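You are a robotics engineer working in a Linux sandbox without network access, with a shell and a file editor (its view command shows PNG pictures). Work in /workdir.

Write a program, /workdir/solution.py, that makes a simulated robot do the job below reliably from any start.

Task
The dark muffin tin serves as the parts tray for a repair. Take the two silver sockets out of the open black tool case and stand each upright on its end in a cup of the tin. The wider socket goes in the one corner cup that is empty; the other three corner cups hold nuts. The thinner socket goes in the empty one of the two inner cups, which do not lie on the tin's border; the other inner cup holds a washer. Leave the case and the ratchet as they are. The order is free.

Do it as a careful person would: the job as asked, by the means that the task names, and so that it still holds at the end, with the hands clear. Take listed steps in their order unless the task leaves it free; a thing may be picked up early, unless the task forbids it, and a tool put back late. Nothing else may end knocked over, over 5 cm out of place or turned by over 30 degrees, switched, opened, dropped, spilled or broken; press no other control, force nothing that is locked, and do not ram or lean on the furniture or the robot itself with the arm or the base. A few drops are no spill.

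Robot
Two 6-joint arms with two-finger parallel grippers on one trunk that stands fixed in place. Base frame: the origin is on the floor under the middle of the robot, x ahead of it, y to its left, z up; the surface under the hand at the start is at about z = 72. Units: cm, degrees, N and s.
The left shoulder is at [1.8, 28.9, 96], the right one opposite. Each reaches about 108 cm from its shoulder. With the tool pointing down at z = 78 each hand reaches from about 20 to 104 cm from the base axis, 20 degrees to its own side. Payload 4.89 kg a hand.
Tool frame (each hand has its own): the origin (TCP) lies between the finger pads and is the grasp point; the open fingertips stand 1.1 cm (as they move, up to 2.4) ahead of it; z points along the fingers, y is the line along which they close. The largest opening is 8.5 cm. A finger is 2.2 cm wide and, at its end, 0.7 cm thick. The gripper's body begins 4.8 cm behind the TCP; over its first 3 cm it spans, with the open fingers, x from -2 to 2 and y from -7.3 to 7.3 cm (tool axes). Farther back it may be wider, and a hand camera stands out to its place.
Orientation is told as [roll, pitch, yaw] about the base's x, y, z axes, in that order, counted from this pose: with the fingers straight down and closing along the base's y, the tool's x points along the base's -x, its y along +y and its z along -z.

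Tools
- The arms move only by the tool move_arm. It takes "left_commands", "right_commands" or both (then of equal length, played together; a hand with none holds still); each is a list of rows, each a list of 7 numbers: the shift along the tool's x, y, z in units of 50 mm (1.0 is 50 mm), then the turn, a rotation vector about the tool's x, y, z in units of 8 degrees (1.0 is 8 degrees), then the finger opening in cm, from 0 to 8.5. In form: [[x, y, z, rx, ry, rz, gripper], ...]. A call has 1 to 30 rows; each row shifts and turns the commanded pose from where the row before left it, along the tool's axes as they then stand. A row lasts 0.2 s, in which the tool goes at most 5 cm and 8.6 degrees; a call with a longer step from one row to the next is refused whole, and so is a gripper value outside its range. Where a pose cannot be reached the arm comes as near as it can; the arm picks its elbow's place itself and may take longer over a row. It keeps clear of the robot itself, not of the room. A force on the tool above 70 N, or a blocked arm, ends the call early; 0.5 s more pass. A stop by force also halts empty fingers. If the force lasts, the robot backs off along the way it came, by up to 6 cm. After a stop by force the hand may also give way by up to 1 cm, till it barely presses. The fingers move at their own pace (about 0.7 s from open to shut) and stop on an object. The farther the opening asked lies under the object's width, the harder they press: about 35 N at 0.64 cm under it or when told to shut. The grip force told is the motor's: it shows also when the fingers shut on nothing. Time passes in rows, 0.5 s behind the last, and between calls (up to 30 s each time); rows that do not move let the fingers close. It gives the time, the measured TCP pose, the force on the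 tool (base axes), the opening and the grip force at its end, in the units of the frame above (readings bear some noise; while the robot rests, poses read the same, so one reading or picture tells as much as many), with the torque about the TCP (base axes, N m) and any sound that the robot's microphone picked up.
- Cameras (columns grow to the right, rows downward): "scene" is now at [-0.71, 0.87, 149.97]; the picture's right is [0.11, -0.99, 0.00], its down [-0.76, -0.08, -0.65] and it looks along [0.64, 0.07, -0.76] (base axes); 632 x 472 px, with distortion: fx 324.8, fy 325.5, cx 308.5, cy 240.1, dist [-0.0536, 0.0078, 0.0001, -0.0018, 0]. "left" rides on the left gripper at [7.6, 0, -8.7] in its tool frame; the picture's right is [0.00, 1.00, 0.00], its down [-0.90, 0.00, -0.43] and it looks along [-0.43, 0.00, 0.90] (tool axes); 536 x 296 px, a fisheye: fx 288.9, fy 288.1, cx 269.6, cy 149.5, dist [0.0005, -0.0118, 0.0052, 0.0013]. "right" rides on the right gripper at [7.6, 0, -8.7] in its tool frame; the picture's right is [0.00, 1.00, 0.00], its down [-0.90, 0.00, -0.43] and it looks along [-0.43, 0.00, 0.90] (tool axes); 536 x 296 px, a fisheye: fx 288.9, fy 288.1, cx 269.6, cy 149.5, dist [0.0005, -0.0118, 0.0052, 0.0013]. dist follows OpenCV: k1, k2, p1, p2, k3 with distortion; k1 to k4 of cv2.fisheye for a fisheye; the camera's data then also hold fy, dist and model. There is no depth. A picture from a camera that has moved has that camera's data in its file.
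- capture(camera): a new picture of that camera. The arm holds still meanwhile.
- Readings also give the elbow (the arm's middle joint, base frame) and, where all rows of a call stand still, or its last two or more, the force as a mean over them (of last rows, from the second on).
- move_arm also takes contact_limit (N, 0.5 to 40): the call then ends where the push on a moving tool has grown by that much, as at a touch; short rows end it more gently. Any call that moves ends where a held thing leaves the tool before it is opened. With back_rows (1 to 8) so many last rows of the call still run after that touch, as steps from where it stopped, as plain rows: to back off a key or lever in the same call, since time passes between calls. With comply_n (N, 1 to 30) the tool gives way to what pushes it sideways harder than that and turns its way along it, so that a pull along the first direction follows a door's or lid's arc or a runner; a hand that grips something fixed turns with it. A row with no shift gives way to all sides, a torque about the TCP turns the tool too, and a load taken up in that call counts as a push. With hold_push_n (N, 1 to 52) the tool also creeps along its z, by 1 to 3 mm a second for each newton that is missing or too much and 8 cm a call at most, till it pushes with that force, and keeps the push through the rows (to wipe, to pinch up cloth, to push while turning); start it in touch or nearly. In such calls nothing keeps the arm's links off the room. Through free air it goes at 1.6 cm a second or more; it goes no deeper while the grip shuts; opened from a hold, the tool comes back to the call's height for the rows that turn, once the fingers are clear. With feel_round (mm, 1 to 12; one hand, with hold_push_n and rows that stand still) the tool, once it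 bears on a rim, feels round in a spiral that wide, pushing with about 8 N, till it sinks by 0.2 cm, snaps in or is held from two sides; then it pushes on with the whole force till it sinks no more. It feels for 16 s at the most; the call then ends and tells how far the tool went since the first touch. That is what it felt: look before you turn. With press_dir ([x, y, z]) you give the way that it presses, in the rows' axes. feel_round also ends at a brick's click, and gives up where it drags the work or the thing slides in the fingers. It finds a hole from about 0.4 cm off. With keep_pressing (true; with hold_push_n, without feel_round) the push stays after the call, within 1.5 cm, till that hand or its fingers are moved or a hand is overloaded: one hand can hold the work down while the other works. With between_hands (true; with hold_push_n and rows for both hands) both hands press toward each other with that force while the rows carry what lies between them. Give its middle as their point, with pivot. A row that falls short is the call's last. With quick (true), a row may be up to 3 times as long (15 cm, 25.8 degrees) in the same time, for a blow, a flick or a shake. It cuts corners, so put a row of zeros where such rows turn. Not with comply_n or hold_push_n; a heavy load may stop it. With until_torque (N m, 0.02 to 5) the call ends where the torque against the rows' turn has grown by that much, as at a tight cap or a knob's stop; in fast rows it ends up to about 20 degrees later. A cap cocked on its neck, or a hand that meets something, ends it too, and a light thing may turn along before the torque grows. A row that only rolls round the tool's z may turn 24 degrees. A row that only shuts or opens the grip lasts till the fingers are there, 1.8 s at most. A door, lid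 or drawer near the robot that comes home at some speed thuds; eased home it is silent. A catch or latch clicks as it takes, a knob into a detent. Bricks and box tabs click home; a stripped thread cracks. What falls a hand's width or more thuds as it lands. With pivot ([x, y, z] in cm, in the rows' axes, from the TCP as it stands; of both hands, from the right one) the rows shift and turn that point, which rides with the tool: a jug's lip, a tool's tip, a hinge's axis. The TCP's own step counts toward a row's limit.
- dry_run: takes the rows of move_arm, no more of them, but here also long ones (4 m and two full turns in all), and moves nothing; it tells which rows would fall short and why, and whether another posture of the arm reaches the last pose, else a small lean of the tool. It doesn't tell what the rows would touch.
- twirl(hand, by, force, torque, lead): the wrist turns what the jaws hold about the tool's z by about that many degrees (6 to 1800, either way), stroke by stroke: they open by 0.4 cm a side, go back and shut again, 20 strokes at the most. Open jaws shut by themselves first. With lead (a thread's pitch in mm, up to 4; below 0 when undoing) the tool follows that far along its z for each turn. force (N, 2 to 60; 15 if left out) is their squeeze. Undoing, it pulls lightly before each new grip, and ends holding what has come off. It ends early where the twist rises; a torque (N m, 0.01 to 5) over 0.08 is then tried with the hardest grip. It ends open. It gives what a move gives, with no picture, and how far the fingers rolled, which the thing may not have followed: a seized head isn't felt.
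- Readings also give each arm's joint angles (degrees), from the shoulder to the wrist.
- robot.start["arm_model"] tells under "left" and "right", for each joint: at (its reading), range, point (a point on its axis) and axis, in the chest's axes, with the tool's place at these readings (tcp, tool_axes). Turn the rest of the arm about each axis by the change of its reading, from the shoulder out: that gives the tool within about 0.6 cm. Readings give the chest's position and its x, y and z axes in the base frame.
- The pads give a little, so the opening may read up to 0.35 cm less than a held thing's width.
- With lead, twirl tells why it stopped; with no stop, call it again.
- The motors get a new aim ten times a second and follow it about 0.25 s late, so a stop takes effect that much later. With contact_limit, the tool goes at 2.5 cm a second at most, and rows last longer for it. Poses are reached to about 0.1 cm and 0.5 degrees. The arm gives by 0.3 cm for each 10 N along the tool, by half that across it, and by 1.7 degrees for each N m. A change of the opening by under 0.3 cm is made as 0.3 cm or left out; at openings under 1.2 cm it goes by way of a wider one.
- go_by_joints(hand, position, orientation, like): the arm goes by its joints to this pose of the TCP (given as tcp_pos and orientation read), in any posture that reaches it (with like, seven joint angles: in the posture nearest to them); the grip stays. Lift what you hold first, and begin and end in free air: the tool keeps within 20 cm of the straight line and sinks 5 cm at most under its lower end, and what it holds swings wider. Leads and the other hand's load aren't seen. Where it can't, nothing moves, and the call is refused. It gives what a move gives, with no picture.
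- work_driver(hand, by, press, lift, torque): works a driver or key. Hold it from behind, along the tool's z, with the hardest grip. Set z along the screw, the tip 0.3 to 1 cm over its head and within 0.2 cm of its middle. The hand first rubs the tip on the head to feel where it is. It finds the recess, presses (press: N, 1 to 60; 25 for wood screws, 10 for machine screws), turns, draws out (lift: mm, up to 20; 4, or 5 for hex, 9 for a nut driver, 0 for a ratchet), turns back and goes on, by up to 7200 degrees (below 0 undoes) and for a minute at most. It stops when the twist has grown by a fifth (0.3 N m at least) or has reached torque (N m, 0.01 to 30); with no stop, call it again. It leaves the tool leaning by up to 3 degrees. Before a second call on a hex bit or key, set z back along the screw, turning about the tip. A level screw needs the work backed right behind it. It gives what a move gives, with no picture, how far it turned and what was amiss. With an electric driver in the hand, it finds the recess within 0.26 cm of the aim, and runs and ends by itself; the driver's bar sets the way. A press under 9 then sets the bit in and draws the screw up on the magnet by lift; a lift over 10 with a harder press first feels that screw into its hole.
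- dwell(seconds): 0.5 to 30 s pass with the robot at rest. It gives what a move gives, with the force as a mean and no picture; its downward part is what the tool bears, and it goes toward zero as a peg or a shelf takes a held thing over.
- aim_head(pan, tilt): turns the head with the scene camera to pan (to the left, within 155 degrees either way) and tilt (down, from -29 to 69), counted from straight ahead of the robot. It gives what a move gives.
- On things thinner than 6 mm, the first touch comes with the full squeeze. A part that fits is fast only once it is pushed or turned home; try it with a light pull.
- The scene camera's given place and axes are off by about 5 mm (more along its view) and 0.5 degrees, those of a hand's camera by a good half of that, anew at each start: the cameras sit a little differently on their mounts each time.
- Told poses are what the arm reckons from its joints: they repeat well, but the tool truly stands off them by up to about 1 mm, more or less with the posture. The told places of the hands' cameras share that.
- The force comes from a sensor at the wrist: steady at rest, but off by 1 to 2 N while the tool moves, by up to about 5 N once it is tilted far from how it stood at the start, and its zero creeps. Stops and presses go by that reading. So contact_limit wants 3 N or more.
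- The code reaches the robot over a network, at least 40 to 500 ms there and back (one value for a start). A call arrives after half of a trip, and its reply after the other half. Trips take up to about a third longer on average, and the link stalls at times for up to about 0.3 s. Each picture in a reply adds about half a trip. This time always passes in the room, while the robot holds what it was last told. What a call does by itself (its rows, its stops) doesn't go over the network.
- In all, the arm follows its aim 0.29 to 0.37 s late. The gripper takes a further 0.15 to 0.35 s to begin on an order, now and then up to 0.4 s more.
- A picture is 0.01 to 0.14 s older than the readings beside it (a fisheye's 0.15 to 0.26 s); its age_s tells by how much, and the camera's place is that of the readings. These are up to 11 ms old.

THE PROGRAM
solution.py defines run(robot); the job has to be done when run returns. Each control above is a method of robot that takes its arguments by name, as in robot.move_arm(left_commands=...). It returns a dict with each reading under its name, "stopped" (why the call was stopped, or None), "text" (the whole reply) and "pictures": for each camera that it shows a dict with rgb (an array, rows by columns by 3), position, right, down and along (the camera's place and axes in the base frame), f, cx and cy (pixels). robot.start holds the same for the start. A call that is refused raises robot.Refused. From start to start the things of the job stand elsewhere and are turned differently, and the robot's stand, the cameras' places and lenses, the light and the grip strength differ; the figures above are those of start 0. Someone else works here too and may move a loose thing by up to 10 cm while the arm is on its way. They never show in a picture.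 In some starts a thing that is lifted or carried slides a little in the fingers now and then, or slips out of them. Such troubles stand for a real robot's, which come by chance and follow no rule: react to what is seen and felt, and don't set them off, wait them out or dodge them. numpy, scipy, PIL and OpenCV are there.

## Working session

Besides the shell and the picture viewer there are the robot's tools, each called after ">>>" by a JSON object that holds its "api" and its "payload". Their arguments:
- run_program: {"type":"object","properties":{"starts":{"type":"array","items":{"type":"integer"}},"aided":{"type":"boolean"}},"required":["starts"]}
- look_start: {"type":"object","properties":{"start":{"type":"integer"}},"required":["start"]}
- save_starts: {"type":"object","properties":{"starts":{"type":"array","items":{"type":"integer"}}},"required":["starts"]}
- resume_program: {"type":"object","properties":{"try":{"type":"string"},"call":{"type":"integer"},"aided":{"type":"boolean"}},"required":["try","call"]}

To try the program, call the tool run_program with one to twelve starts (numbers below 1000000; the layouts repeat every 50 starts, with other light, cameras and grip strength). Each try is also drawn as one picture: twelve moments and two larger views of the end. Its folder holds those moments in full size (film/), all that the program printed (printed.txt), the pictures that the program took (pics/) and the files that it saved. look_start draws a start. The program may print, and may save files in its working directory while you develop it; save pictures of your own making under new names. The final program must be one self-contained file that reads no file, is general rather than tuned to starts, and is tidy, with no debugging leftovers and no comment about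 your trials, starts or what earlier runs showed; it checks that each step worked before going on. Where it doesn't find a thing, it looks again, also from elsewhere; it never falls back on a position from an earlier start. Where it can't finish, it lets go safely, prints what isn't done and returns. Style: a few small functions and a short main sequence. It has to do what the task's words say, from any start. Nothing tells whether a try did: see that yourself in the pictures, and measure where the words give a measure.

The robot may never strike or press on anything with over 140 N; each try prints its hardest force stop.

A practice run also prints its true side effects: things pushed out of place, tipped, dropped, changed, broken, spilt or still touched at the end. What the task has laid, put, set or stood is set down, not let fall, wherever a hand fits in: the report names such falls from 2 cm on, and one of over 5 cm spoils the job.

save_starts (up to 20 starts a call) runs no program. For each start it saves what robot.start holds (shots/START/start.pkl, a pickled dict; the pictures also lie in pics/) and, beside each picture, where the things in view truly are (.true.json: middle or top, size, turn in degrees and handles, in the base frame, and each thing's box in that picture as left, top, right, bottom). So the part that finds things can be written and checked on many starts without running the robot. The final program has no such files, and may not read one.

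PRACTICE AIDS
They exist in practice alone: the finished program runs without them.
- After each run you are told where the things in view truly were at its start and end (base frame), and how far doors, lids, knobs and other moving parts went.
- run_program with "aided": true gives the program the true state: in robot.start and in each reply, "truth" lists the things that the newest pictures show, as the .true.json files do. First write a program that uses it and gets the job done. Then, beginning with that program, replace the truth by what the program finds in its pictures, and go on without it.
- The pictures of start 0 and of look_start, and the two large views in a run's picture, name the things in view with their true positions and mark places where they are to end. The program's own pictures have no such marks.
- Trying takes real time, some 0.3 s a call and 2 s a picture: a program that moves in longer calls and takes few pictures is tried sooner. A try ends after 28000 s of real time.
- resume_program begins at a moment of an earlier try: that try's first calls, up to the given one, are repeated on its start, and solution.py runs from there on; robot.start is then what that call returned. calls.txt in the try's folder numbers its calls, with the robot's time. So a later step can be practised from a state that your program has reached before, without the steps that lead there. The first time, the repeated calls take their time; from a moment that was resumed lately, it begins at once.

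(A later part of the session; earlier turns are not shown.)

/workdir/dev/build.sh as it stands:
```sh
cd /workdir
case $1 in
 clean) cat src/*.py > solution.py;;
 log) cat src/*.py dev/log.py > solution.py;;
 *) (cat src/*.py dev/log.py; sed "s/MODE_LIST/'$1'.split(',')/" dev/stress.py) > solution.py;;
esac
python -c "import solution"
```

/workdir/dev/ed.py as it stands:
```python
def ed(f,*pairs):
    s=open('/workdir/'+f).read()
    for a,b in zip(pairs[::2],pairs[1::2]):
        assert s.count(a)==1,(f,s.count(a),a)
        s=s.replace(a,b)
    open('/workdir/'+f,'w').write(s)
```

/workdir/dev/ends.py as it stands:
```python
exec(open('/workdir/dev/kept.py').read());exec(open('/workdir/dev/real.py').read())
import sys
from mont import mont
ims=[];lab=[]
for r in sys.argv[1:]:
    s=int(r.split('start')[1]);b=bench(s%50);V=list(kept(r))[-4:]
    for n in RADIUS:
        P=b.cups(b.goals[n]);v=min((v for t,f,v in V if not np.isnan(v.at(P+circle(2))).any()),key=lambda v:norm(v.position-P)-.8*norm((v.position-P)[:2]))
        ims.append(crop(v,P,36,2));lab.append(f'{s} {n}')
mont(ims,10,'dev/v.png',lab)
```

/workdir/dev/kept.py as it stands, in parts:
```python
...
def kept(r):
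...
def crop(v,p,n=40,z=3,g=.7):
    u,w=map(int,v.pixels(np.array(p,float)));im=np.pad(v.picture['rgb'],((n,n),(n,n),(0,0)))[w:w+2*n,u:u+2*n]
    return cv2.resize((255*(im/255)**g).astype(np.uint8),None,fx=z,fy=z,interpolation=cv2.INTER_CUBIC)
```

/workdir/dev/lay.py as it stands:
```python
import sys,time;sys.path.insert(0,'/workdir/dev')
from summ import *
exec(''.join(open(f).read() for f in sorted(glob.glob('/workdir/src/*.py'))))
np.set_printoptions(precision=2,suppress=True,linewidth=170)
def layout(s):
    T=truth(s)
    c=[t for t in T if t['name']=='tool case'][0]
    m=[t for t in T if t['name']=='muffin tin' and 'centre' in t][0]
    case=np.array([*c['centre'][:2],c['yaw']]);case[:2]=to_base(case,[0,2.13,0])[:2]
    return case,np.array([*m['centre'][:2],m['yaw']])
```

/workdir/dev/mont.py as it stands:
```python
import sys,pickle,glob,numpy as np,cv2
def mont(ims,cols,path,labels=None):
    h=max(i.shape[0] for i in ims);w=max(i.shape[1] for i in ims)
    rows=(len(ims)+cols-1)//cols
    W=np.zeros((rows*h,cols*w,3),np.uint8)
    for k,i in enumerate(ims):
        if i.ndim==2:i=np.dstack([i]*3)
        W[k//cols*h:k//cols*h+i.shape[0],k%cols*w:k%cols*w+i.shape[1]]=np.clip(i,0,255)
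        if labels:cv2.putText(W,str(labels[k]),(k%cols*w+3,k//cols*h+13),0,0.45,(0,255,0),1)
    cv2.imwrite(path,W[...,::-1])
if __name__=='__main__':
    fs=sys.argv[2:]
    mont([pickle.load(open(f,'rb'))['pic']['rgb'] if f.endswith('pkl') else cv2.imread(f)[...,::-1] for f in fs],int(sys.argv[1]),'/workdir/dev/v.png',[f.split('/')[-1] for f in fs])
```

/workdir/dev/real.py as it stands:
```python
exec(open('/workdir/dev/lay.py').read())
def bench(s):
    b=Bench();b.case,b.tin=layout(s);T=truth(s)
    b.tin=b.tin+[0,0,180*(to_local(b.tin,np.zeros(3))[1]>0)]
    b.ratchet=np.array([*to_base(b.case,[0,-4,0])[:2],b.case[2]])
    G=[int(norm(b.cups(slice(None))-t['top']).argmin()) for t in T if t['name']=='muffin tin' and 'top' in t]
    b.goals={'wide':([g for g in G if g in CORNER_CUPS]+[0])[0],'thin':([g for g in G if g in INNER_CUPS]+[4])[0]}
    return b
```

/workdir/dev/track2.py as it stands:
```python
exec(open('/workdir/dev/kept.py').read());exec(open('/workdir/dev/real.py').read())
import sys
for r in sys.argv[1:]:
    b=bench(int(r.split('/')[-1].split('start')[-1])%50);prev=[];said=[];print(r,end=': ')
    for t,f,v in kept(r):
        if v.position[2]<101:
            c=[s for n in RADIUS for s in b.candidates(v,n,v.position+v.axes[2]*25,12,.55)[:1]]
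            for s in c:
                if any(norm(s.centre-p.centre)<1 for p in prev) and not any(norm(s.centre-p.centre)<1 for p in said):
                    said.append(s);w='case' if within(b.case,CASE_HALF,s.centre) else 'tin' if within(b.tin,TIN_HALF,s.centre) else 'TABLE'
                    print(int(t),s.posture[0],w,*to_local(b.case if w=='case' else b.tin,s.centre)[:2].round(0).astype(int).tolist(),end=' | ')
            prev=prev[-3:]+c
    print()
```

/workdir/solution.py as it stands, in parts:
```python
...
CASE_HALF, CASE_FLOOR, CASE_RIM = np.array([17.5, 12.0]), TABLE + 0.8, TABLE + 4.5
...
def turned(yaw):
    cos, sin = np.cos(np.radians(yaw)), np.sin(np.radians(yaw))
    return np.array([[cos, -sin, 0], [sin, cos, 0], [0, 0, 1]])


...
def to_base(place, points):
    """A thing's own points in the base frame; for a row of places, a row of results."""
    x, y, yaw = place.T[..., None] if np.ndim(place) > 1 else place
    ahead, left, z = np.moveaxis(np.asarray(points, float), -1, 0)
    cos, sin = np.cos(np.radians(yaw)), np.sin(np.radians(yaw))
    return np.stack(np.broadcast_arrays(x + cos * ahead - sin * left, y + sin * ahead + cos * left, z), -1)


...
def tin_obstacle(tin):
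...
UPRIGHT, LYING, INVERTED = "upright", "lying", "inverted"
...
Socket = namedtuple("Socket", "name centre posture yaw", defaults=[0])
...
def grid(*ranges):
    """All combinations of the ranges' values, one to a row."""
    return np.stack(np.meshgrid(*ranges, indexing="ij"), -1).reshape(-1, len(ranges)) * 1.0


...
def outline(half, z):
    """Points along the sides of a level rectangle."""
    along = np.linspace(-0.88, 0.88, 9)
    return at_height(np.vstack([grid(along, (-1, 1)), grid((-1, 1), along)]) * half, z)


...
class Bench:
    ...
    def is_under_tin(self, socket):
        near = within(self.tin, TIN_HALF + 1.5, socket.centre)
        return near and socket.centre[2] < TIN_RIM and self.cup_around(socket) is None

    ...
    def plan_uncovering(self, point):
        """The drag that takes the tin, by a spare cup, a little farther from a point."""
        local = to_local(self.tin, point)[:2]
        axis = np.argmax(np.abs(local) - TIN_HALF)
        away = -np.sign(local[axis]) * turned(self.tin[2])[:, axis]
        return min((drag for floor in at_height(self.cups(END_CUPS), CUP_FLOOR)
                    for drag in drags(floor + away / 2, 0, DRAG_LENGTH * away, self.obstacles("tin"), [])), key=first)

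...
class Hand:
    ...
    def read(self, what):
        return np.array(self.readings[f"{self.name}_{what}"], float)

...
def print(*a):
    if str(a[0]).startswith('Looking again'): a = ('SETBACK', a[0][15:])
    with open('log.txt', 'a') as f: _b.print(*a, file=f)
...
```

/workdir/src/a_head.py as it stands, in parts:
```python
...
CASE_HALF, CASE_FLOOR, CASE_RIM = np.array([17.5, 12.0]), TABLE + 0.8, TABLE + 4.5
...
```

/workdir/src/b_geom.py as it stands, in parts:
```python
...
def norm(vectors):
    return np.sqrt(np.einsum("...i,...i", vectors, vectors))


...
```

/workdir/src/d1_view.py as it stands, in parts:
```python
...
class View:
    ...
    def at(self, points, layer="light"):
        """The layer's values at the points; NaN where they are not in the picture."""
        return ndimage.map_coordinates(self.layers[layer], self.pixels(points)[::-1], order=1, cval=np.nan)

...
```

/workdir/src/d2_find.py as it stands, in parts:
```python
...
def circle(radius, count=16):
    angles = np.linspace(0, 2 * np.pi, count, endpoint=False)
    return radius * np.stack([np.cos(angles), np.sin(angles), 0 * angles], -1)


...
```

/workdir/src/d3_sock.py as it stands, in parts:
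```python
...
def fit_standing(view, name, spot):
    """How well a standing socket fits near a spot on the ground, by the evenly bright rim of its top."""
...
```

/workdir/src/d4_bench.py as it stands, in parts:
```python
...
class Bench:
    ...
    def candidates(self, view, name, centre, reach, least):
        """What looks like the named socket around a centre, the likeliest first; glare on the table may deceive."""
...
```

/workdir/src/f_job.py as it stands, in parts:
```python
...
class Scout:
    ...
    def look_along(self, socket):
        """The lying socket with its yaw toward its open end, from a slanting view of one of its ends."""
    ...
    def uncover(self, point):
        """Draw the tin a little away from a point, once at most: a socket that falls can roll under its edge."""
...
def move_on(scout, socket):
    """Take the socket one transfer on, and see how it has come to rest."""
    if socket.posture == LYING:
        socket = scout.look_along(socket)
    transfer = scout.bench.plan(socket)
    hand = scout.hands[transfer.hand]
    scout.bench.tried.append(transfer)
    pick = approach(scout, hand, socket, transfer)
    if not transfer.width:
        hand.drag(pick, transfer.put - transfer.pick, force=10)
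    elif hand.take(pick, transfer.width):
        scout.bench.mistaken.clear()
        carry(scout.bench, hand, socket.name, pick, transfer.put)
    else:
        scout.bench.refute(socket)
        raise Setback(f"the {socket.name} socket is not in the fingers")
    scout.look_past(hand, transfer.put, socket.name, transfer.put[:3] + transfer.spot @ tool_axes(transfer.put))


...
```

>>> {"api": "run_program", "payload": {"starts": [42,47], "aided": true}}

```text
start 42: the program ran to its end; ended at 599 s after 191 calls; force stops 0; side effects: none; picture: runs/035_start42/film.png
truly, at the start (base frame, cm): socket middle [69.5, 26.6, 74.1], turned 101.0 degrees; muffin tin top [66.7, -17.0, 72.4], turned -90.0 degrees; socket middle [73.0, 8.0, 74.1], turned 101.0 degrees; muffin tin top [75.0, -25.0, 72.4], turned -90.0 degrees; tool case middle [79.9, 15.3, 74.2], turned 101.0 degrees; ratchet middle [81.7, 15.6, 74.4], turned 101.0 degrees; tool case lid middle [62.7, 12.1, 88.3], turned to 100.0 degrees (shut 0.0, open 100.0); muffin tin middle [75.0, -29.0, 73.6], turned -90.0 degrees; washer middle [75.0, -33.0, 72.5], turned -90.0 degrees; nut middle [66.7, -41.0, 72.8], turned -90.0 degrees; nut middle [83.3, -41.0, 72.8], turned -90.0 degrees; nut middle [83.3, -17.0, 72.8], turned -90.0 degrees; poker set box middle [105.0, -30.5, 81.6], turned -88.0 degrees; printer cable middle [72.7, 54.3, 72.3]; charging cable middle [88.7, 43.7, 72.3]; photo frames box middle [105.0, -30.5, 77.1], turned -92.0 degrees
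truly, at the end (base frame, cm): socket middle [66.3, -16.7, 73.7], turned 168.0 degrees; muffin tin top [66.5, -16.8, 72.4], turned -89.0 degrees; socket middle [75.2, -25.3, 73.7], turned -68.0 degrees; muffin tin top [74.9, -24.7, 72.4], turned -89.0 degrees; tool case middle [79.9, 15.3, 74.2], turned 101.0 degrees; ratchet middle [81.7, 15.6, 74.4], turned 101.0 degrees
truly, parts that move: tool case lid turns from 0 (shut) to 100 (open) degrees: 100 at the start, 100 to 100 on the way, 100 at the end; test page button slides from 0 (shut) to 2 (open) mm: -0 at the start, -0 to -0 on the way, -0 at the end; paper tray slides from 0 (shut) to 225 (open) mm: 0 at the start, 0 to 0 on the way, 0 at the end; scanner lid turns from 0 (shut) to 80 (open) degrees: -0 at the start, -0 to -0 on the way, -0 at the end; copy button slides from 0 (shut) to 2 (open) mm: -0 at the start, -0 to -0 on the way, -0 at the end

start 47: the program ran to its end; ended at 960 s after 308 calls; force stops 0; side effects: none; picture: runs/035_start47/film.png
truly, at the start (base frame, cm): socket middle [94.6, -0.6, 74.1], turned -103.0 degrees; muffin tin top [71.7, -17.0, 72.4], turned -90.0 degrees; socket middle [98.9, 17.9, 74.1], turned -103.0 degrees; muffin tin top [80.0, -25.0, 72.4], turned -90.0 degrees; tool case middle [89.6, 14.0, 74.2], turned -103.0 degrees; ratchet middle [87.8, 14.4, 74.4], turned -103.0 degrees; nut middle [71.7, -41.0, 72.8], turned -90.0 degrees; muffin tin middle [80.0, -29.0, 73.6], turned -90.0 degrees; washer middle [80.0, -33.0, 72.5], turned -90.0 degrees
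truly, at the end (base frame, cm): socket middle [72.0, -16.7, 73.7], turned -118.0 degrees; muffin tin top [72.0, -16.8, 72.4], turned -91.0 degrees; socket middle [80.3, -24.9, 73.7], turned -85.0 degrees; muffin tin top [80.3, -24.9, 72.4], turned -91.0 degrees; tool case middle [89.6, 14.0, 74.2], turned -103.0 degrees; ratchet middle [87.8, 14.4, 74.4], turned -103.0 degrees
truly, parts that move: tool case lid turns from 0 (shut) to 100 (open) degrees: 100 at the start, 100 to 100 on the way, 100 at the end; test page button slides from 0 (shut) to 2 (open) mm: -0 at the start, -0 to -0 on the way, -0 at the end; scanner lid turns from 0 (shut) to 80 (open) degrees: -0 at the start, -0 to -0 on the way, -0 at the end; paper tray slides from 0 (shut) to 225 (open) mm: 0 at the start, 0 to 0 on the way, 0 at the end; copy button slides from 0 (shut) to 2 (open) mm: -0 at the start, -0 to -0 on the way, -0 at the end
```

```bash
cd /workdir; for s in 42 47; do python dev/brief.py -q runs/035_start$s | cut -c1-110 | grep -v -E 'asked|washer|^[0-9]'; grep -E "TRUTH muffin" runs/035_start$s/log.txt | cut -c1-80;  grep -E "uncover', 'drag'\]" runs/035_start$s/log.txt | cut -c1-150; done
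```

```text
== runs/035_start42
      TRUTH thin [64.8, -8.2, 72.8] -126.0 tilt 90
DROP thin under [-19.7 17.1 72.8 ] [-20.6 -9.9] 90
      TRUTH muffin tin [75.1, -25.0, 73.6] -90.0 tilt 0
DROP under [-16.8 -10.2 72.8 ]
      TRUTH muffin tin [75.0, -28.6, 73.6] -90.0 tilt 0
SETBACK the tin had to be drawn aside.
The wide stands in its cup.
The thin stands in its cup.
      TRUTH muffin tin [75.1, -25.0, 73.6] -90.0 tilt 0
      TRUTH muffin tin [75.0, -28.6, 73.6] -90.0 tilt 0
    427.5 ['find_sockets', 'uncover', 'drag'] r 28 [74.69, -37.86, 74.8] [0.1, 0.0, -10.2] F [0.3, -0.1, 1.0] gap 0.0 29.9 ["stopped in row 25 (right 
    431.8 ['find_sockets', 'uncover', 'drag'] r 16 [74.71, -41.68, 74.78] [0.2, 0.0, -10.1] F [0.2, 4.0, 4.3] gap 0.0 30.1 
== runs/035_start47
      TRUTH muffin tin [80.1, -29.4, 73.6] -90.0 tilt 0
DROP thin under [25.9 -11.0 72.8 ] [-19.9 -4.5 ] 90
      TRUTH muffin tin [80.1, -25.9, 73.6] -90.0 tilt 0
DROP under [-16.9 -4.9 72.8 ]
      TRUTH wide [71.9, -13.6, 73.7] -118.0 tilt 0
SETBACK the thin is not seen to stand in its cup.
      TRUTH muffin tin [80.2, -28.9, 73.6] -91.0 tilt 0
SETBACK the tin had to be drawn aside.
SETBACK the wide is not as it was seen before.
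The wide stands in its cup.
The thin stands in its cup.
      TRUTH muffin tin [80.1, -29.4, 73.6] -90.0 tilt 0
      TRUTH muffin tin [80.1, -25.9, 73.6] -90.0 tilt 0
      TRUTH muffin tin [80.2, -28.9, 73.6] -91.0 tilt 0
    627.4 ['find_sockets', 'uncover', 'drag'] r 29 [79.95, -38.23, 74.75] [0.0, 0.0, -9.9] F [0.0, 0.0, 1.8] gap 0.0 19.1 ["stopped in row 26 (right h
    631.4 ['find_sockets', 'uncover', 'drag'] r 16 [80.0, -42.03, 74.74] [0.2, -0.1, -9.8] F [1.3, 3.9, 4.5] gap 0.0 18.7 
```

```bash
cd /workdir; grep -E "CAND \[S|SETBACK|PLAN|TRUTH (wide|thin)|DROP" runs/035_start47/log.txt | sed -E 's/Socket|name=|centre=|array|np.float64|posture=|[()]|Transfer|spot=.*//g; s/ +/ /g' | cut -c1-120 | awk '/DROP under/{f=1} f' | head -50
```

```text
DROP under [-16.95 -4.94 72.8 ]
CAND ['wide', [95.71, 8.45, 74.1 ], 'upright', yaw=0] 0.3s
CAND ['thin', [86.41, -8.52, 76.16], 'lying', yaw=137.0, 'thin', [91.4 , -9.21, 76.16], 'lying', yaw=68.0] 0.4s
CAND ['thin', [ 67.25, -11.14, 76.16], 'lying', yaw=105.0, 'thin', [77.33, -9.35, 76.16], 'lying', yaw=134.0] 0.5s
CAND ['thin', [79.8 , 13.08, 73.66], 'lying', yaw=66.0] 0.6s
CAND ['thin', [ 91.51, -10.04, 76.16], 'lying', yaw=68.0, 'thin', [86.52, -9.47, 76.16], 'lying', yaw=69.0] 0.4s
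PLAN 'wide', [95.71, 8.45, 74.1 ], 'upright', yaw=0 loc [3.95 5.14] cost=5.282869136135676, hand='left', width=2.5, 
CAND ['wide', [95.99, 8.42, 74.1 ], 'upright', yaw=0] 0.3s
 TRUTH wide [96.0, 8.5, 80.5] -103.0 tilt 0
 TRUTH wide [71.4, -13.7, 80.1] -118.0 tilt 0
 TRUTH wide [71.9, -13.7, 80.2] -118.0 tilt 0
 TRUTH wide [71.9, -13.7, 74.6] -118.0 tilt 0
 TRUTH wide [71.9, -13.6, 73.7] -118.0 tilt 0
CAND ['wide', [ 71.96, -13.53, 73.7 ], 'upright', yaw=0] 0.4s
SETBACK the thin socket is not seen to stand in its cup.
CAND ['wide', [ 71.92, -13.57, 73.7 ], 'upright', yaw=0] 0.4s
CAND ['thin', [89.53, -8.73, 76.16], 'lying', yaw=32.0] 0.4s
CAND ['thin', [68.62, -9.32, 76.16], 'lying', yaw=131.0, 'thin', [80.37, -8.89, 76.16], 'lying', yaw=34.0] 0.4s
CAND ['thin', [91.38, -8.93, 76.16], 'lying', yaw=37.0] 0.3s
 TRUTH wide [72.0, -16.7, 73.7] -118.0 tilt 0
SETBACK the tin had to be drawn aside.
CAND ['wide', [ 71.79, -16.69, 73.65], 'lying', yaw=106.0, 'wide', [74.84, -9.37, 73.25], 'lying', yaw=-2.0] 0.5s
CAND ['thin', [91.73, 39.16, 72.86], 'lying', yaw=156.0] 0.4s
CAND ['thin', [96.15, 52.19, 72.86], 'lying', yaw=90.0] 0.4s
PLAN 'wide', [ 71.79, -16.69, 73.65], 'lying', yaw=106.0 loc [ 33.79 -12.55] cost=31.08027803441783, hand='left', width=
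CAND ['wide', [ 72. , -16.69, 73.7 ], 'upright', yaw=0, 'wide', [74.94, -9.31, 73.25], 'lying', yaw=-3.0] 0.4s
SETBACK the wide socket is not as it was seen before.
CAND ['wide', [ 71.89, -16.76, 73.7 ], 'upright', yaw=0] 0.5s
CAND ['thin', [79.28, 14.44, 73.66], 'lying', yaw=78.0] 0.3s
CAND ['thin', [75.05, -8.61, 72.86], 'lying', yaw=1.0, 'thin', [ 91.82, -12.54, 76.16], 'lying', yaw=68.0, 'thin', [ 82.
CAND ['thin', [74.9 , -8.76, 72.86], 'lying', yaw=-4.0] 0.3s
PLAN 'thin', [74.9 , -8.76, 72.86], 'lying', yaw=176.0 loc [ 25.6 -11.28] cost=19.262048716764486, hand='left', width=2.
CAND ['thin', [74.99, -8.8 , 72.86], 'lying', yaw=-3.0] 0.3s
 TRUTH thin [75.0, -8.9, 79.3] 86.0 tilt 91
 TRUTH thin [95.4, 12.8, 80.1] 139.0 tilt 90
 TRUTH thin [95.5, 12.8, 74.5] 140.0 tilt 90
 TRUTH thin [95.5, 12.8, 73.6] 139.0 tilt 90
CAND ['thin', [95.41, 12.93, 73.66], 'lying', yaw=50.0] 0.3s
PLAN 'thin', [95.41, 12.93, 73.66], 'lying', yaw=230.0 loc [-0.07 3.95] cost=10.651422799267568, hand='left', width=1.72
CAND ['thin', [95.42, 12.91, 73.66], 'lying', yaw=54.0] 0.3s
 TRUTH thin [95.4, 12.9, 80.1] 145.0 tilt 90
 TRUTH thin [88.5, 0.6, 80.6] -89.0 tilt 18
 TRUTH thin [88.6, 0.5, 75.0] -88.0 tilt 18
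 TRUTH thin [88.6, 0.5, 74.3] -88.0 tilt 18
 TRUTH thin [88.3, 1.1, 74.1] -87.0 tilt 0
CAND ['thin', [88.32, 1.03, 74.1 ], 'upright', yaw=0] 0.3s
PLAN 'thin', [88.32, 1.03, 74.1 ], 'upright', yaw=0 loc [13.1 -0.35] cost=1.4935059825047508, hand='right', width=1.72, 
CAND ['thin', [88.14, 1.14, 74.1 ], 'upright', yaw=0] 0.4s
 TRUTH thin [88.2, 1.0, 80.5] -86.0 tilt 0
 TRUTH thin [79.9, -24.9, 80.1] -86.0 tilt 1
```

```bash
cd /workdir; python - <<'E'
import sys; sys.path.insert(0,'dev')
from ed import ed
ed('src/f_job.py','''    if socket.posture == LYING:
        socket = scout.look_along(socket)
''','''    if scout.bench.is_under_tin(socket):
        scout.uncover(socket.centre)
    if socket.posture == LYING:
        socket = scout.look_along(socket)
''')
E
sh dev/build.sh clean; cp solution.py dev/clean_036.py; cat > dev/t46.py <<'E'
exec(open('/workdir/dev/kept.py').read());exec(open('/workdir/dev/real.py').read())
b=bench(33)
for p in [(-18,3,72.86),(-19.5,3,72.86),(-12,-8.3,73.7),(-13.6,-9.5,73.3),(-16,4,76.2),(0,-14,73.25),(-8,14.2,73.3)]:
    s=Socket('thin',to_base(b.tin,p),LYING);u=b.is_under_tin(s);d=b.plan_uncovering(s.centre)
    print(p,u,((d.put-d.pick)[:3]@turned(b.tin[2])).round(1) if u else '',end=' | ')
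print(min(tin_obstacle(bench(s).tin)(to_base(bench(s).case,np.vstack([outline(CASE_HALF-1.6,74),grid((-15.9,15.9),(-10.4,10.4),74)]))).min() for s in range(50)))
print({tuple(((lambda b,d:((d.put-d.pick)[:3]@turned(b.tin[2])).round(0)+0)(bench(s),bench(s).plan_uncovering(bench(s).case))).tolist()) for s in range(50)})
E
python dev/t46.py; python -m pyflakes solution.py 2>&1 | head; wc -l solution.py
```

```text
(-18, 3, 72.86) True [ 4. -0.  0.] | (-19.5, 3, 72.86) False  | (-12, -8.3, 73.7) False  | (-13.6, -9.5, 73.3) False  | (-16, 4, 76.2) False  | (0, -14, 73.25) True [0. 4. 0.] | (-8, 14.2, 73.3) True [-0. -4.  0.] | 4.026036692672083
{(4.0, 0.0, 0.0)}
python3.13: No module named pyflakes
1142 solution.py
```

>>> {"api": "run_program", "payload": {"starts": [200,201,202,203,204,205,206,207,208,209,210,211]}}

```text
start 200: the program ran to its end; ended at 549 s after 177 calls; force stops 0; side effects: none; picture: runs/036_start200/film.png
truly, at the start (base frame, cm): socket middle [73.4, -2.2, 74.1], turned -151.0 degrees; muffin tin top [71.7, -17.0, 72.4], turned -90.0 degrees; socket middle [90.0, 7.0, 74.1], turned -151.0 degrees; muffin tin top [80.0, -25.0, 72.4], turned -90.0 degrees; tool case middle [80.9, 11.3, 74.2], turned -151.0 degrees; ratchet middle [80.0, 12.9, 74.4], turned -151.0 degrees; nut middle [71.7, -41.0, 72.8], turned -90.0 degrees; muffin tin middle [80.0, -29.0, 73.6], turned -90.0 degrees; washer middle [80.0, -33.0, 72.5], turned -90.0 degrees; tool case lid middle [89.3, -4.0, 88.3], turned to 100.0 degrees (shut 0.0, open 100.0)
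truly, at the end (base frame, cm): socket middle [71.8, -17.1, 73.7], turned -67.0 degrees; muffin tin top [71.7, -17.1, 72.4], turned -90.0 degrees; socket middle [80.1, -25.1, 73.7], turned -178.0 degrees; muffin tin top [80.1, -25.1, 72.4], turned -90.0 degrees; tool case middle [80.9, 11.3, 74.2], turned -151.0 degrees; ratchet middle [80.0, 12.9, 74.4], turned -151.0 degrees
truly, parts that move: tool case lid turns from 0 (shut) to 100 (open) degrees: 100 at the start, 100 to 100 on the way, 100 at the end; test page button slides from 0 (shut) to 2 (open) mm: -0 at the start, -0 to -0 on the way, -0 at the end
Looking again: the wide socket is not in the fingers.
Looking again: the left hand did not arrive (stopped in row 7 (left hand): the held thing left the tool; the commanded pose is now the measured one).
The wide socket stands in its cup.
The thin socket stands in its cup.

start 201: the program ran to its end; ended at 432 s after 153 calls; force stops 0; side effects: none; picture: runs/036_start201/film.png
truly, at the start (base frame, cm): socket middle [93.5, 0.7, 74.1], turned -98.0 degrees; muffin tin top [71.7, -17.0, 72.4], turned -90.0 degrees; socket middle [96.2, 19.5, 74.1], turned -98.0 degrees; muffin tin top [80.0, -25.0, 72.4], turned -90.0 degrees; tool case middle [87.3, 14.8, 74.2], turned -98.0 degrees; ratchet middle [85.4, 15.0, 74.4], turned -98.0 degrees; nut middle [71.7, -41.0, 72.8], turned -90.0 degrees; muffin tin middle [80.0, -29.0, 73.6], turned -90.0 degrees; washer middle [80.0, -33.0, 72.5], turned -90.0 degrees; nut middle [88.3, -41.0, 72.8], turned -90.0 degrees; nut middle [88.3, -17.0, 72.8], turned -90.0 degrees
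truly, at the end (base frame, cm): socket middle [71.9, -17.0, 73.7], turned -117.0 degrees; muffin tin top [71.8, -16.9, 72.4], turned -90.0 degrees; socket middle [80.0, -24.9, 73.7], turned 28.0 degrees; muffin tin top [80.1, -25.0, 72.4], turned -90.0 degrees; tool case middle [87.3, 14.8, 74.2], turned -98.0 degrees; ratchet middle [85.4, 15.0, 74.4], turned -98.0 degrees
truly, parts that move: tool case lid turns from 0 (shut) to 100 (open) degrees: 100 at the start, 100 to 100 on the way, 100 at the end; test page button slides from 0 (shut) to 2 (open) mm: -0 at the start, -0 to -0 on the way, -0 at the end; paper tray slides from 0 (shut) to 225 (open) mm: 0 at the start, 0 to 0 on the way, 0 at the end; scanner lid turns from 0 (shut) to 80 (open) degrees: -0 at the start, -0 to -0 on the way, -0 at the end; copy button slides from 0 (shut) to 2 (open) mm: -0 at the start, -0 to -0 on the way, -0 at the end
Looking again: the thin socket is not in the fingers.
Looking again: the left hand did not arrive (stopped in row 6 (left hand): the held thing left the tool; the commanded pose is now the measured one).
The wide socket stands in its cup.
The thin socket stands in its cup.

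start 202: the program ran to its end; ended at 286 s after 106 calls; force stops 0; side effects: none; picture: runs/036_start202/film.png
truly, at the start (base frame, cm): socket middle [95.6, 16.2, 74.1], turned 3.0 degrees; muffin tin top [66.7, -17.0, 72.4], turned -90.0 degrees; socket middle [76.6, 15.3, 74.1], turned 3.0 degrees; muffin tin top [75.0, -25.0, 72.4], turned -90.0 degrees; tool case middle [82.9, 7.5, 74.2], turned 3.0 degrees; ratchet middle [83.0, 5.6, 74.4], turned 3.0 degrees; muffin tin middle [75.0, -29.0, 73.6], turned -90.0 degrees; tool case lid middle [82.1, 24.9, 88.3], turned to 100.0 degrees (shut 0.0, open 100.0); washer middle [75.0, -33.0, 72.5], turned -90.0 degrees; nut middle [66.7, -41.0, 72.8], turned -90.0 degrees; nut middle [83.3, -17.0, 72.8], turned -90.0 degrees
truly, at the end (base frame, cm): socket middle [66.5, -17.2, 73.7], turned 66.0 degrees; muffin tin top [66.6, -17.1, 72.4], turned -90.0 degrees; socket middle [75.2, -25.2, 73.7], turned 7.0 degrees; muffin tin top [75.0, -25.1, 72.4], turned -90.0 degrees; tool case middle [82.9, 7.5, 74.2], turned 3.0 degrees; ratchet middle [83.0, 5.6, 74.4], turned 3.0 degrees
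truly, parts that move: tool case lid turns from 0 (shut) to 100 (open) degrees: 100 at the start, 100 to 100 on the way, 100 at the end; test page button slides from 0 (shut) to 2 (open) mm: -0 at the start, -0 to -0 on the way, -0 at the end; paper tray slides from 0 (shut) to 225 (open) mm: 0 at the start, 0 to 0 on the way, 0 at the end
Looking again: the wide socket is not in the fingers.
The wide socket stands in its cup.
The thin socket stands in its cup.

start 203: the program ran to its end; ended at 259 s after 93 calls; force stops 0; side effects: none; picture: runs/036_start203/film.png
truly, at the start (base frame, cm): socket middle [89.2, -4.6, 74.1], turned -91.0 degrees; muffin tin top [71.7, -17.0, 72.4], turned -90.0 degrees; socket middle [89.6, 14.4, 74.1], turned -91.0 degrees; muffin tin top [80.0, -25.0, 72.4], turned -90.0 degrees; tool case middle [81.4, 8.7, 74.2], turned -91.0 degrees; ratchet middle [79.5, 8.8, 74.4], turned -91.0 degrees; nut middle [71.7, -41.0, 72.8], turned -90.0 degrees; muffin tin middle [80.0, -29.0, 73.6], turned -90.0 degrees; washer middle [80.0, -33.0, 72.5], turned -90.0 degrees; tool case lid middle [98.8, 8.3, 88.3], turned to 100.0 degrees (shut 0.0, open 100.0); nut middle [88.3, -17.0, 72.8], turned -90.0 degrees; nut middle [88.3, -41.0, 72.8], turned -90.0 degrees; printer cable middle [77.7, 54.3, 72.3]; charging cable middle [93.7, 43.7, 72.3]
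truly, at the end (base frame, cm): socket middle [71.4, -17.0, 73.7], turned -102.0 degrees; muffin tin top [71.5, -17.1, 72.4], turned -90.0 degrees; socket middle [79.6, -25.0, 73.7], turned -88.0 degrees; muffin tin top [79.9, -25.1, 72.4], turned -90.0 degrees; tool case middle [81.4, 8.7, 74.2], turned -91.0 degrees; ratchet middle [79.5, 8.8, 74.4], turned -91.0 degrees
truly, parts that move: tool case lid turns from 0 (shut) to 100 (open) degrees: 100 at the start, 100 to 100 on the way, 100 at the end; test page button slides from 0 (shut) to 2 (open) mm: -0 at the start, -0 to -0 on the way, -0 at the end; paper tray slides from 0 (shut) to 225 (open) mm: 0 at the start, 0 to 0 on the way, 0 at the end
Looking again: the wide socket is not in the fingers.
The wide socket stands in its cup.
The thin socket stands in its cup.

start 204: the program ran to its end; ended at 221 s after 85 calls; force stops 0; side effects: none; picture: runs/036_start204/film.png
truly, at the start (base frame, cm): muffin tin top [66.7, -17.0, 72.4], turned -90.0 degrees; socket middle [67.8, 11.3, 74.1], turned 94.0 degrees; muffin tin top [75.0, -25.0, 72.4], turned -90.0 degrees; tool case middle [75.5, 17.7, 74.2], turned 94.0 degrees; ratchet middle [77.4, 17.9, 74.4], turned 94.0 degrees; tool case lid middle [58.1, 16.6, 88.3], turned to 100.0 degrees (shut 0.0, open 100.0); muffin tin middle [75.0, -29.0, 73.6], turned -90.0 degrees; nut middle [66.7, -41.0, 72.8], turned -90.0 degrees; washer middle [75.0, -33.0, 72.5], turned -90.0 degrees; nut middle [83.3, -17.0, 72.8], turned -90.0 degrees; printer cable middle [72.7, 54.3, 72.3]
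truly, at the end (base frame, cm): socket middle [66.4, -17.1, 73.7], turned 165.0 degrees; muffin tin top [66.6, -17.1, 72.4], turned -90.0 degrees; socket middle [74.9, -25.1, 73.7], turned 93.0 degrees; muffin tin top [74.9, -25.1, 72.4], turned -90.0 degrees; tool case middle [75.5, 17.7, 74.2], turned 94.0 degrees; ratchet middle [77.4, 17.9, 74.4], turned 94.0 degrees
truly, parts that move: tool case lid turns from 0 (shut) to 100 (open) degrees: 100 at the start, 100 to 100 on the way, 100 at the end; test page button slides from 0 (shut) to 2 (open) mm: -0 at the start, -0 to -0 on the way, -0 at the end
The wide socket stands in its cup.
The thin socket stands in its cup.

start 205: the program ran to its end; ended at 279 s after 94 calls; force stops 0; side effects: none; picture: runs/036_start205/film.png
truly, at the start (base frame, cm): socket middle [74.3, 27.7, 74.1], turned 94.0 degrees; muffin tin top [71.7, -12.0, 72.4], turned -90.0 degrees; muffin tin top [80.0, -20.0, 72.4], turned -90.0 degrees; tool case middle [83.2, 15.2, 74.2], turned 94.0 degrees; ratchet middle [85.1, 15.3, 74.4], turned 94.0 degrees; tool case lid middle [65.8, 14.1, 88.3], turned to 100.0 degrees (shut 0.0, open 100.0); muffin tin middle [80.0, -24.0, 73.6], turned -90.0 degrees; nut middle [71.7, -36.0, 72.8], turned -90.0 degrees; washer middle [80.0, -28.0, 72.5], turned -90.0 degrees; printer cable middle [77.7, 59.3, 72.3]; nut middle [88.3, -12.0, 72.8], turned -90.0 degrees; charging cable middle [93.7, 48.7, 72.3]
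truly, at the end (base frame, cm): socket middle [71.9, -12.1, 73.7], turned 94.0 degrees; muffin tin top [71.7, -12.0, 72.4], turned -90.0 degrees; socket middle [80.0, -20.0, 73.7], turned 94.0 degrees; muffin tin top [80.0, -20.0, 72.4], turned -90.0 degrees; tool case middle [83.2, 15.2, 74.2], turned 94.0 degrees; ratchet middle [85.1, 15.3, 74.4], turned 94.0 degrees
truly, parts that move: tool case lid turns from 0 (shut) to 100 (open) degrees: 100 at the start, 100 to 100 on the way, 100 at the end; test page button slides from 0 (shut) to 2 (open) mm: -0 at the start, -0 to -0 on the way, -0 at the end
Looking again: the wide socket is not in the fingers.
The wide socket stands in its cup.
The thin socket stands in its cup.

start 206: the program ran to its end; ended at 218 s after 77 calls; force stops 0; side effects: none; picture: runs/036_start206/film.png
truly, at the start (base frame, cm): socket middle [93.8, 17.7, 74.1], turned -20.0 degrees; muffin tin top [66.7, -12.0, 72.4], turned -90.0 degrees; socket middle [76.0, 24.1, 74.1], turned -20.0 degrees; muffin tin top [75.0, -20.0, 72.4], turned -90.0 degrees; tool case middle [78.8, 14.5, 74.2], turned -20.0 degrees; ratchet middle [78.1, 12.7, 74.4], turned -20.0 degrees; nut middle [66.7, -36.0, 72.8], turned -90.0 degrees; muffin tin middle [75.0, -24.0, 73.6], turned -90.0 degrees; tool case lid middle [84.7, 30.9, 88.3], turned to 100.0 degrees (shut 0.0, open 100.0); washer middle [75.0, -28.0, 72.5], turned -90.0 degrees; nut middle [83.3, -12.0, 72.8], turned -90.0 degrees; nut middle [83.3, -36.0, 72.8], turned -90.0 degrees
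truly, at the end (base frame, cm): socket middle [66.5, -11.9, 73.7], turned -18.0 degrees; muffin tin top [66.5, -12.0, 72.4], turned -90.0 degrees; socket middle [74.8, -19.9, 73.7], turned -74.0 degrees; muffin tin top [74.9, -19.9, 72.4], turned -90.0 degrees; tool case middle [78.8, 14.5, 74.2], turned -20.0 degrees; ratchet middle [78.1, 12.7, 74.4], turned -20.0 degrees
truly, parts that move: tool case lid turns from 0 (shut) to 100 (open) degrees: 100 at the start, 100 to 100 on the way, 100 at the end; test page button slides from 0 (shut) to 2 (open) mm: -0 at the start, -0 to -0 on the way, -0 at the end
The wide socket stands in its cup.
The thin socket stands in its cup.

start 207: the program ran to its end; ended at 192 s after 72 calls; force stops 0; side effects: none; picture: runs/036_start207/film.png
truly, at the start (base frame, cm): socket middle [76.2, 2.6, 74.1], turned -133.0 degrees; muffin tin top [71.7, -12.0, 72.4], turned -90.0 degrees; socket middle [89.1, 16.5, 74.1], turned -133.0 degrees; muffin tin top [80.0, -20.0, 72.4], turned -90.0 degrees; tool case middle [79.1, 17.7, 74.2], turned -133.0 degrees; ratchet middle [77.8, 19.0, 74.4], turned -133.0 degrees; nut middle [71.7, -36.0, 72.8], turned -90.0 degrees; muffin tin middle [80.0, -24.0, 73.6], turned -90.0 degrees; washer middle [80.0, -28.0, 72.5], turned -90.0 degrees; tool case lid middle [91.9, 5.8, 88.3], turned to 100.0 degrees (shut 0.0, open 100.0); nut middle [88.3, -36.0, 72.8], turned -90.0 degrees
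truly, at the end (base frame, cm): socket middle [71.5, -11.9, 73.7], turned -84.0 degrees; muffin tin top [71.6, -12.0, 72.4], turned -90.0 degrees; socket middle [79.9, -20.1, 73.7], turned -82.0 degrees; muffin tin top [80.0, -20.0, 72.4], turned -90.0 degrees; tool case middle [79.1, 17.7, 74.2], turned -133.0 degrees; ratchet middle [77.8, 19.0, 74.4], turned -133.0 degrees
truly, parts that move: tool case lid turns from 0 (shut) to 100 (open) degrees: 100 at the start, 100 to 100 on the way, 100 at the end; test page button slides from 0 (shut) to 2 (open) mm: -0 at the start, -0 to -0 on the way, -0 at the end
The wide socket stands in its cup.
The thin socket stands in its cup.

start 208: the program ran to its end; ended at 1415 s after 471 calls; force stops 0; side effects: none; picture: runs/036_start208/film.png
truly, at the start (base frame, cm): socket middle [97.3, -3.1, 74.1], turned -95.0 degrees; muffin tin top [71.7, -17.0, 72.4], turned -90.0 degrees; socket middle [99.0, 15.8, 74.1], turned -95.0 degrees; muffin tin top [80.0, -25.0, 72.4], turned -90.0 degrees; tool case middle [90.4, 10.7, 74.2], turned -95.0 degrees; ratchet middle [88.5, 10.8, 74.4], turned -95.0 degrees; nut middle [71.7, -41.0, 72.8], turned -90.0 degrees; muffin tin middle [80.0, -29.0, 73.6], turned -90.0 degrees; washer middle [80.0, -33.0, 72.5], turned -90.0 degrees; nut middle [88.3, -41.0, 72.8], turned -90.0 degrees
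truly, at the end (base frame, cm): socket middle [71.2, -20.6, 73.7], turned -150.0 degrees; muffin tin top [71.2, -20.4, 72.4], turned -89.0 degrees; socket middle [79.6, -28.2, 73.7], turned -161.0 degrees; muffin tin top [79.6, -28.2, 72.4], turned -89.0 degrees; tool case middle [90.4, 10.7, 74.2], turned -95.0 degrees; ratchet middle [88.5, 10.8, 74.4], turned -95.0 degrees
truly, parts that move: tool case lid turns from 0 (shut) to 100 (open) degrees: 100 at the start, 100 to 100 on the way, 100 at the end; test page button slides from 0 (shut) to 2 (open) mm: -0 at the start, -0 to -0 on the way, -0 at the end; paper tray slides from 0 (shut) to 225 (open) mm: 0 at the start, 0 to 0 on the way, 0 at the end; scanner lid turns from 0 (shut) to 80 (open) degrees: -0 at the start, -0 to -0 on the way, -0 at the end; copy button slides from 0 (shut) to 2 (open) mm: -0 at the start, -0 to -0 on the way, -0 at the end; printer power button slides from 0 (shut) to 2 (open) mm: -0 at the start, -0 to -0 on the way, -0 at the end
Looking again: the wide socket is not in the fingers.
Looking again: the thin socket has slipped.
Looking again: the tin had to be drawn aside.
Looking again: the thin socket is not seen to stand in its cup.
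Looking again: the wide socket is not in the fingers.
Looking again: the thin socket has slipped.
Looking again: the wide socket is out of sight.
The wide socket stands in its cup.
The thin socket stands in its cup.

start 209: the program ran to its end; ended at 296 s after 103 calls; force stops 0; side effects: none; picture: runs/036_start209/film.png
truly, at the start (base frame, cm): socket middle [70.7, 31.2, 74.1], turned 84.0 degrees; muffin tin top [71.7, -17.0, 72.4], turned -90.0 degrees; socket middle [68.6, 12.4, 74.1], turned 84.0 degrees; muffin tin top [80.0, -25.0, 72.4], turned -90.0 degrees; tool case middle [77.3, 17.4, 74.2], turned 84.0 degrees; ratchet middle [79.2, 17.2, 74.4], turned 84.0 degrees; tool case lid middle [60.0, 19.3, 88.3], turned to 100.0 degrees (shut 0.0, open 100.0); nut middle [71.7, -41.0, 72.8], turned -90.0 degrees; muffin tin middle [80.0, -29.0, 73.6], turned -90.0 degrees; washer middle [80.0, -33.0, 72.5], turned -90.0 degrees; nut middle [88.3, -41.0, 72.8], turned -90.0 degrees; nut middle [88.3, -17.0, 72.8], turned -90.0 degrees
truly, at the end (base frame, cm): socket middle [71.7, -17.1, 73.7], turned 97.0 degrees; muffin tin top [71.7, -17.0, 72.4], turned -90.0 degrees; socket middle [79.8, -25.1, 73.7], turned 83.0 degrees; muffin tin top [80.0, -25.0, 72.4], turned -90.0 degrees; tool case middle [77.3, 17.4, 74.2], turned 84.0 degrees; ratchet middle [79.2, 17.2, 74.4], turned 84.0 degrees
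truly, parts that move: tool case lid turns from 0 (shut) to 100 (open) degrees: 100 at the start, 100 to 100 on the way, 100 at the end; test page button slides from 0 (shut) to 2 (open) mm: -0 at the start, -0 to -0 on the way, -0 at the end; scanner lid turns from 0 (shut) to 80 (open) degrees: -0 at the start, -0 to -0 on the way, -0 at the end; paper tray slides from 0 (shut) to 225 (open) mm: 0 at the start, 0 to 0 on the way, 0 at the end; copy button slides from 0 (shut) to 2 (open) mm: -0 at the start, -0 to -0 on the way, -0 at the end
The wide socket stands in its cup.
The thin socket stands in its cup.

start 210: the program ran to its end; ended at 409 s after 142 calls; force stops 0; side effects: none; picture: runs/036_start210/film.png
truly, at the start (base frame, cm): socket middle [85.1, 26.6, 74.1], turned 22.0 degrees; muffin tin top [66.7, -17.0, 72.4], turned -90.0 degrees; socket middle [67.4, 19.6, 74.1], turned 22.0 degrees; muffin tin top [75.0, -25.0, 72.4], turned -90.0 degrees; tool case middle [75.9, 14.2, 74.2], turned 22.0 degrees; ratchet middle [76.6, 12.5, 74.4], turned 22.0 degrees; tool case lid middle [69.5, 30.4, 88.3], turned to 100.0 degrees (shut 0.0, open 100.0); muffin tin middle [75.0, -29.0, 73.6], turned -90.0 degrees; washer middle [75.0, -33.0, 72.5], turned -90.0 degrees; nut middle [66.7, -41.0, 72.8], turned -90.0 degrees; nut middle [83.3, -41.0, 72.8], turned -90.0 degrees; nut middle [83.3, -17.0, 72.8], turned -90.0 degrees; test page button middle [97.8, 52.0, 86.5], slid to -0.0 (shut 0.0, open 0.2); printer cable middle [72.7, 54.3, 72.3]; charging cable middle [88.7, 43.7, 72.3]; poker set box middle [105.0, -30.5, 81.6], turned -88.0 degrees
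truly, at the end (base frame, cm): socket middle [66.6, -16.9, 73.7], turned 58.0 degrees; muffin tin top [66.7, -17.0, 72.4], turned -90.0 degrees; socket middle [75.0, -24.8, 73.7], turned 14.0 degrees; muffin tin top [75.0, -25.0, 72.4], turned -90.0 degrees; tool case middle [75.9, 14.2, 74.2], turned 22.0 degrees; ratchet middle [76.6, 12.5, 74.4], turned 22.0 degrees; tool case lid middle [69.5, 30.4, 88.3], turned to 100.0 degrees (shut 0.0, open 100.0)
truly, parts that move: tool case lid turns from 0 (shut) to 100 (open) degrees: 100 at the start, 100 to 100 on the way, 100 at the end; test page button slides from 0 (shut) to 2 (open) mm: -0 at the start, -0 to -0 on the way, -0 at the end; paper tray slides from 0 (shut) to 225 (open) mm: 0 at the start, 0 to 0 on the way, 0 at the end; scanner lid turns from 0 (shut) to 80 (open) degrees: -0 at the start, -0 to -0 on the way, -0 at the end
Looking again: the wide socket is out of sight.
Looking again: the thin socket is not in the fingers.
The wide socket stands in its cup.
The thin socket stands in its cup.

start 211: the program ran to its end; ended at 245 s after 85 calls; force stops 0; side effects: none; picture: runs/036_start211/film.png
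truly, at the start (base frame, cm): socket middle [91.0, 23.8, 74.1], turned 21.0 degrees; muffin tin top [71.7, -17.0, 72.4], turned -90.0 degrees; socket middle [73.3, 16.9, 74.1], turned 21.0 degrees; muffin tin top [80.0, -25.0, 72.4], turned -90.0 degrees; tool case middle [81.8, 11.5, 74.2], turned 21.0 degrees; ratchet middle [82.5, 9.8, 74.4], turned 21.0 degrees; tool case lid middle [75.5, 27.8, 88.3], turned to 100.0 degrees (shut 0.0, open 100.0); nut middle [71.7, -41.0, 72.8], turned -90.0 degrees; muffin tin middle [80.0, -29.0, 73.6], turned -90.0 degrees; washer middle [80.0, -33.0, 72.5], turned -90.0 degrees
truly, at the end (base frame, cm): socket middle [71.6, -17.0, 73.7], turned 62.0 degrees; muffin tin top [71.7, -17.0, 72.4], turned -90.0 degrees; socket middle [79.9, -25.0, 73.7], turned 22.0 degrees; muffin tin top [80.0, -25.0, 72.4], turned -90.0 degrees; tool case middle [81.8, 11.5, 74.2], turned 21.0 degrees; ratchet middle [82.5, 9.8, 74.4], turned 21.0 degrees
truly, parts that move: tool case lid turns from 0 (shut) to 100 (open) degrees: 100 at the start, 100 to 100 on the way, 100 at the end; test page button slides from 0 (shut) to 2 (open) mm: -0 at the start, -0 to -0 on the way, -0 at the end; paper tray slides from 0 (shut) to 225 (open) mm: 0 at the start, 0 to 0 on the way, 0 at the end; scanner lid turns from 0 (shut) to 80 (open) degrees: -0 at the start, -0 to -0 on the way, -0 at the end
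The wide socket stands in its cup.
The thin socket stands in its cup.
```

```bash
cd /workdir; for s in 208 210; do mkdir -p keep/$s; cp -r runs/036_start$s/pics keep/$s/p; cp runs/036_start$s/calls.txt keep/$s/; done; python dev/ends.py runs/036_start2*; python dev/track2.py runs/036_start20[012358] runs/036_start210 | sed 's/runs.036_start//'
```

```text
200: 95 u case 13 6 | 160 u case -6 6 | 282 u case 9 1 | 312 l case 10 9 | 410 l case 4 4 | 474 u case 10 4 | 509 u tin -12 -8 | 540 u tin -4 0 | 
201: 93 u case 13 6 | 127 u case -6 6 | 184 u case -7 1 | 231 u tin -12 -8 | 260 l case 6 0 | 307 l case -14 -4 | 360 u case 8 4 | 424 u tin -4 0 | 
202: 75 u case -6 6 | 80 u case 13 6 | 191 u case 8 9 | 223 u case -14 4 | 277 u tin -12 -9 | 277 u tin -4 0 | 
203: 91 u case 13 6 | 141 u case -6 6 | 198 u case 13 -1 | 254 u tin -12 -9 | 254 u tin -4 -1 | 
205: 101 u case 13 6 | 146 u case -6 6 | 235 u tin -4 0 | 273 u tin -12 -8 | 
208: 91 u case 13 6 | 147 u case -6 6 | 225 l case -2 3 | 659 u case 8 8 | 959 l case -2 4 | 1236 l case 4 4 | 1298 u case 13 -4 | 1406 u tin -1 -1 | 1409 u tin -8 -9 | 
210: 168 u case -6 6 | 247 u case 13 6 | 258 u case 1 3 | 296 u case -9 4 | 347 u tin -12 -8 | 390 u tin -4 0 | 
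```

View /workdir/dev/v.png

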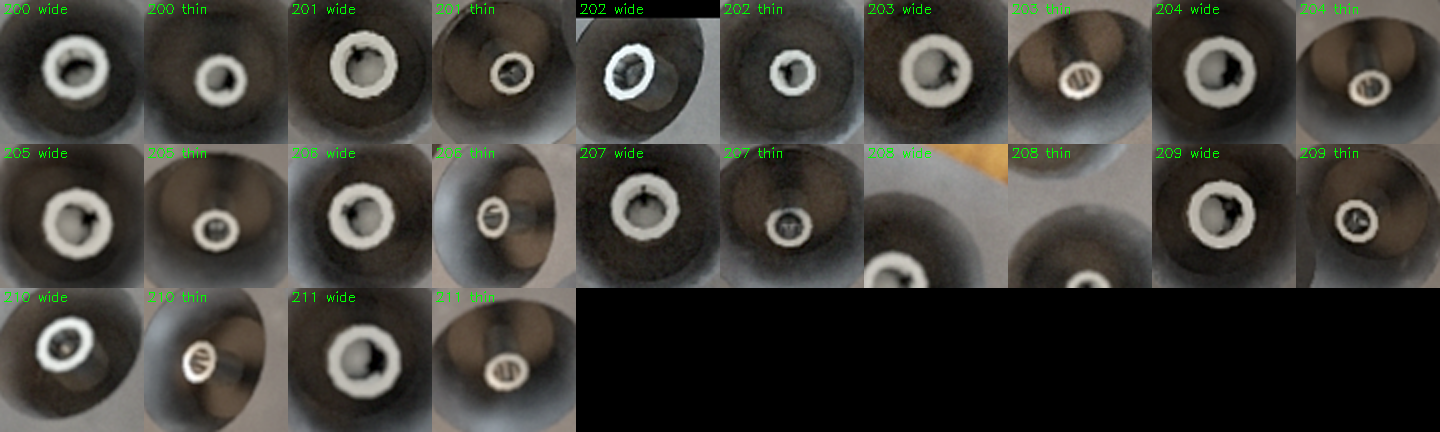

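```bash
cd /workdir; cat > dev/t47.py <<'E'
exec(open('/workdir/dev/kept.py').read());exec(open('/workdir/dev/real.py').read())
from mont import mont
ims=[];lab=[]
for s,loc,t0,t1,n in ((208,(8,8),160,1300,22),(210,(13.1,6),40,260,8)):
    b=bench(s%50);P=to_base(b.case,[*loc,CASE_FLOOR]);k=0
    for t,f,v in kept(f'keep/{s}'):
        if t0<t<t1 and norm(v.position-P)<(36 if s==208 else 42) and not np.isnan(v.at(P+[0,0,2.6]+circle(1.8))).any() and k<n:
            q,so=fit_standing(v,'wide',P);c=[c for c in b.candidates(v,'wide',P,16,.28) if norm(c.centre-P)<3];l=(v.position-P)@turned(b.case[2]);k+=1
            ims.append(crop(v,P+[0,0,2.6],26,3));lab.append('%d q%.2f %s %d'%(t,q,c[0].posture[0] if c else '-',np.degrees(np.arctan2(l[1],l[2]))))
mont(ims,10,'dev/v.png',lab)
E
python dev/t47.py
```

```text
(no output)
```

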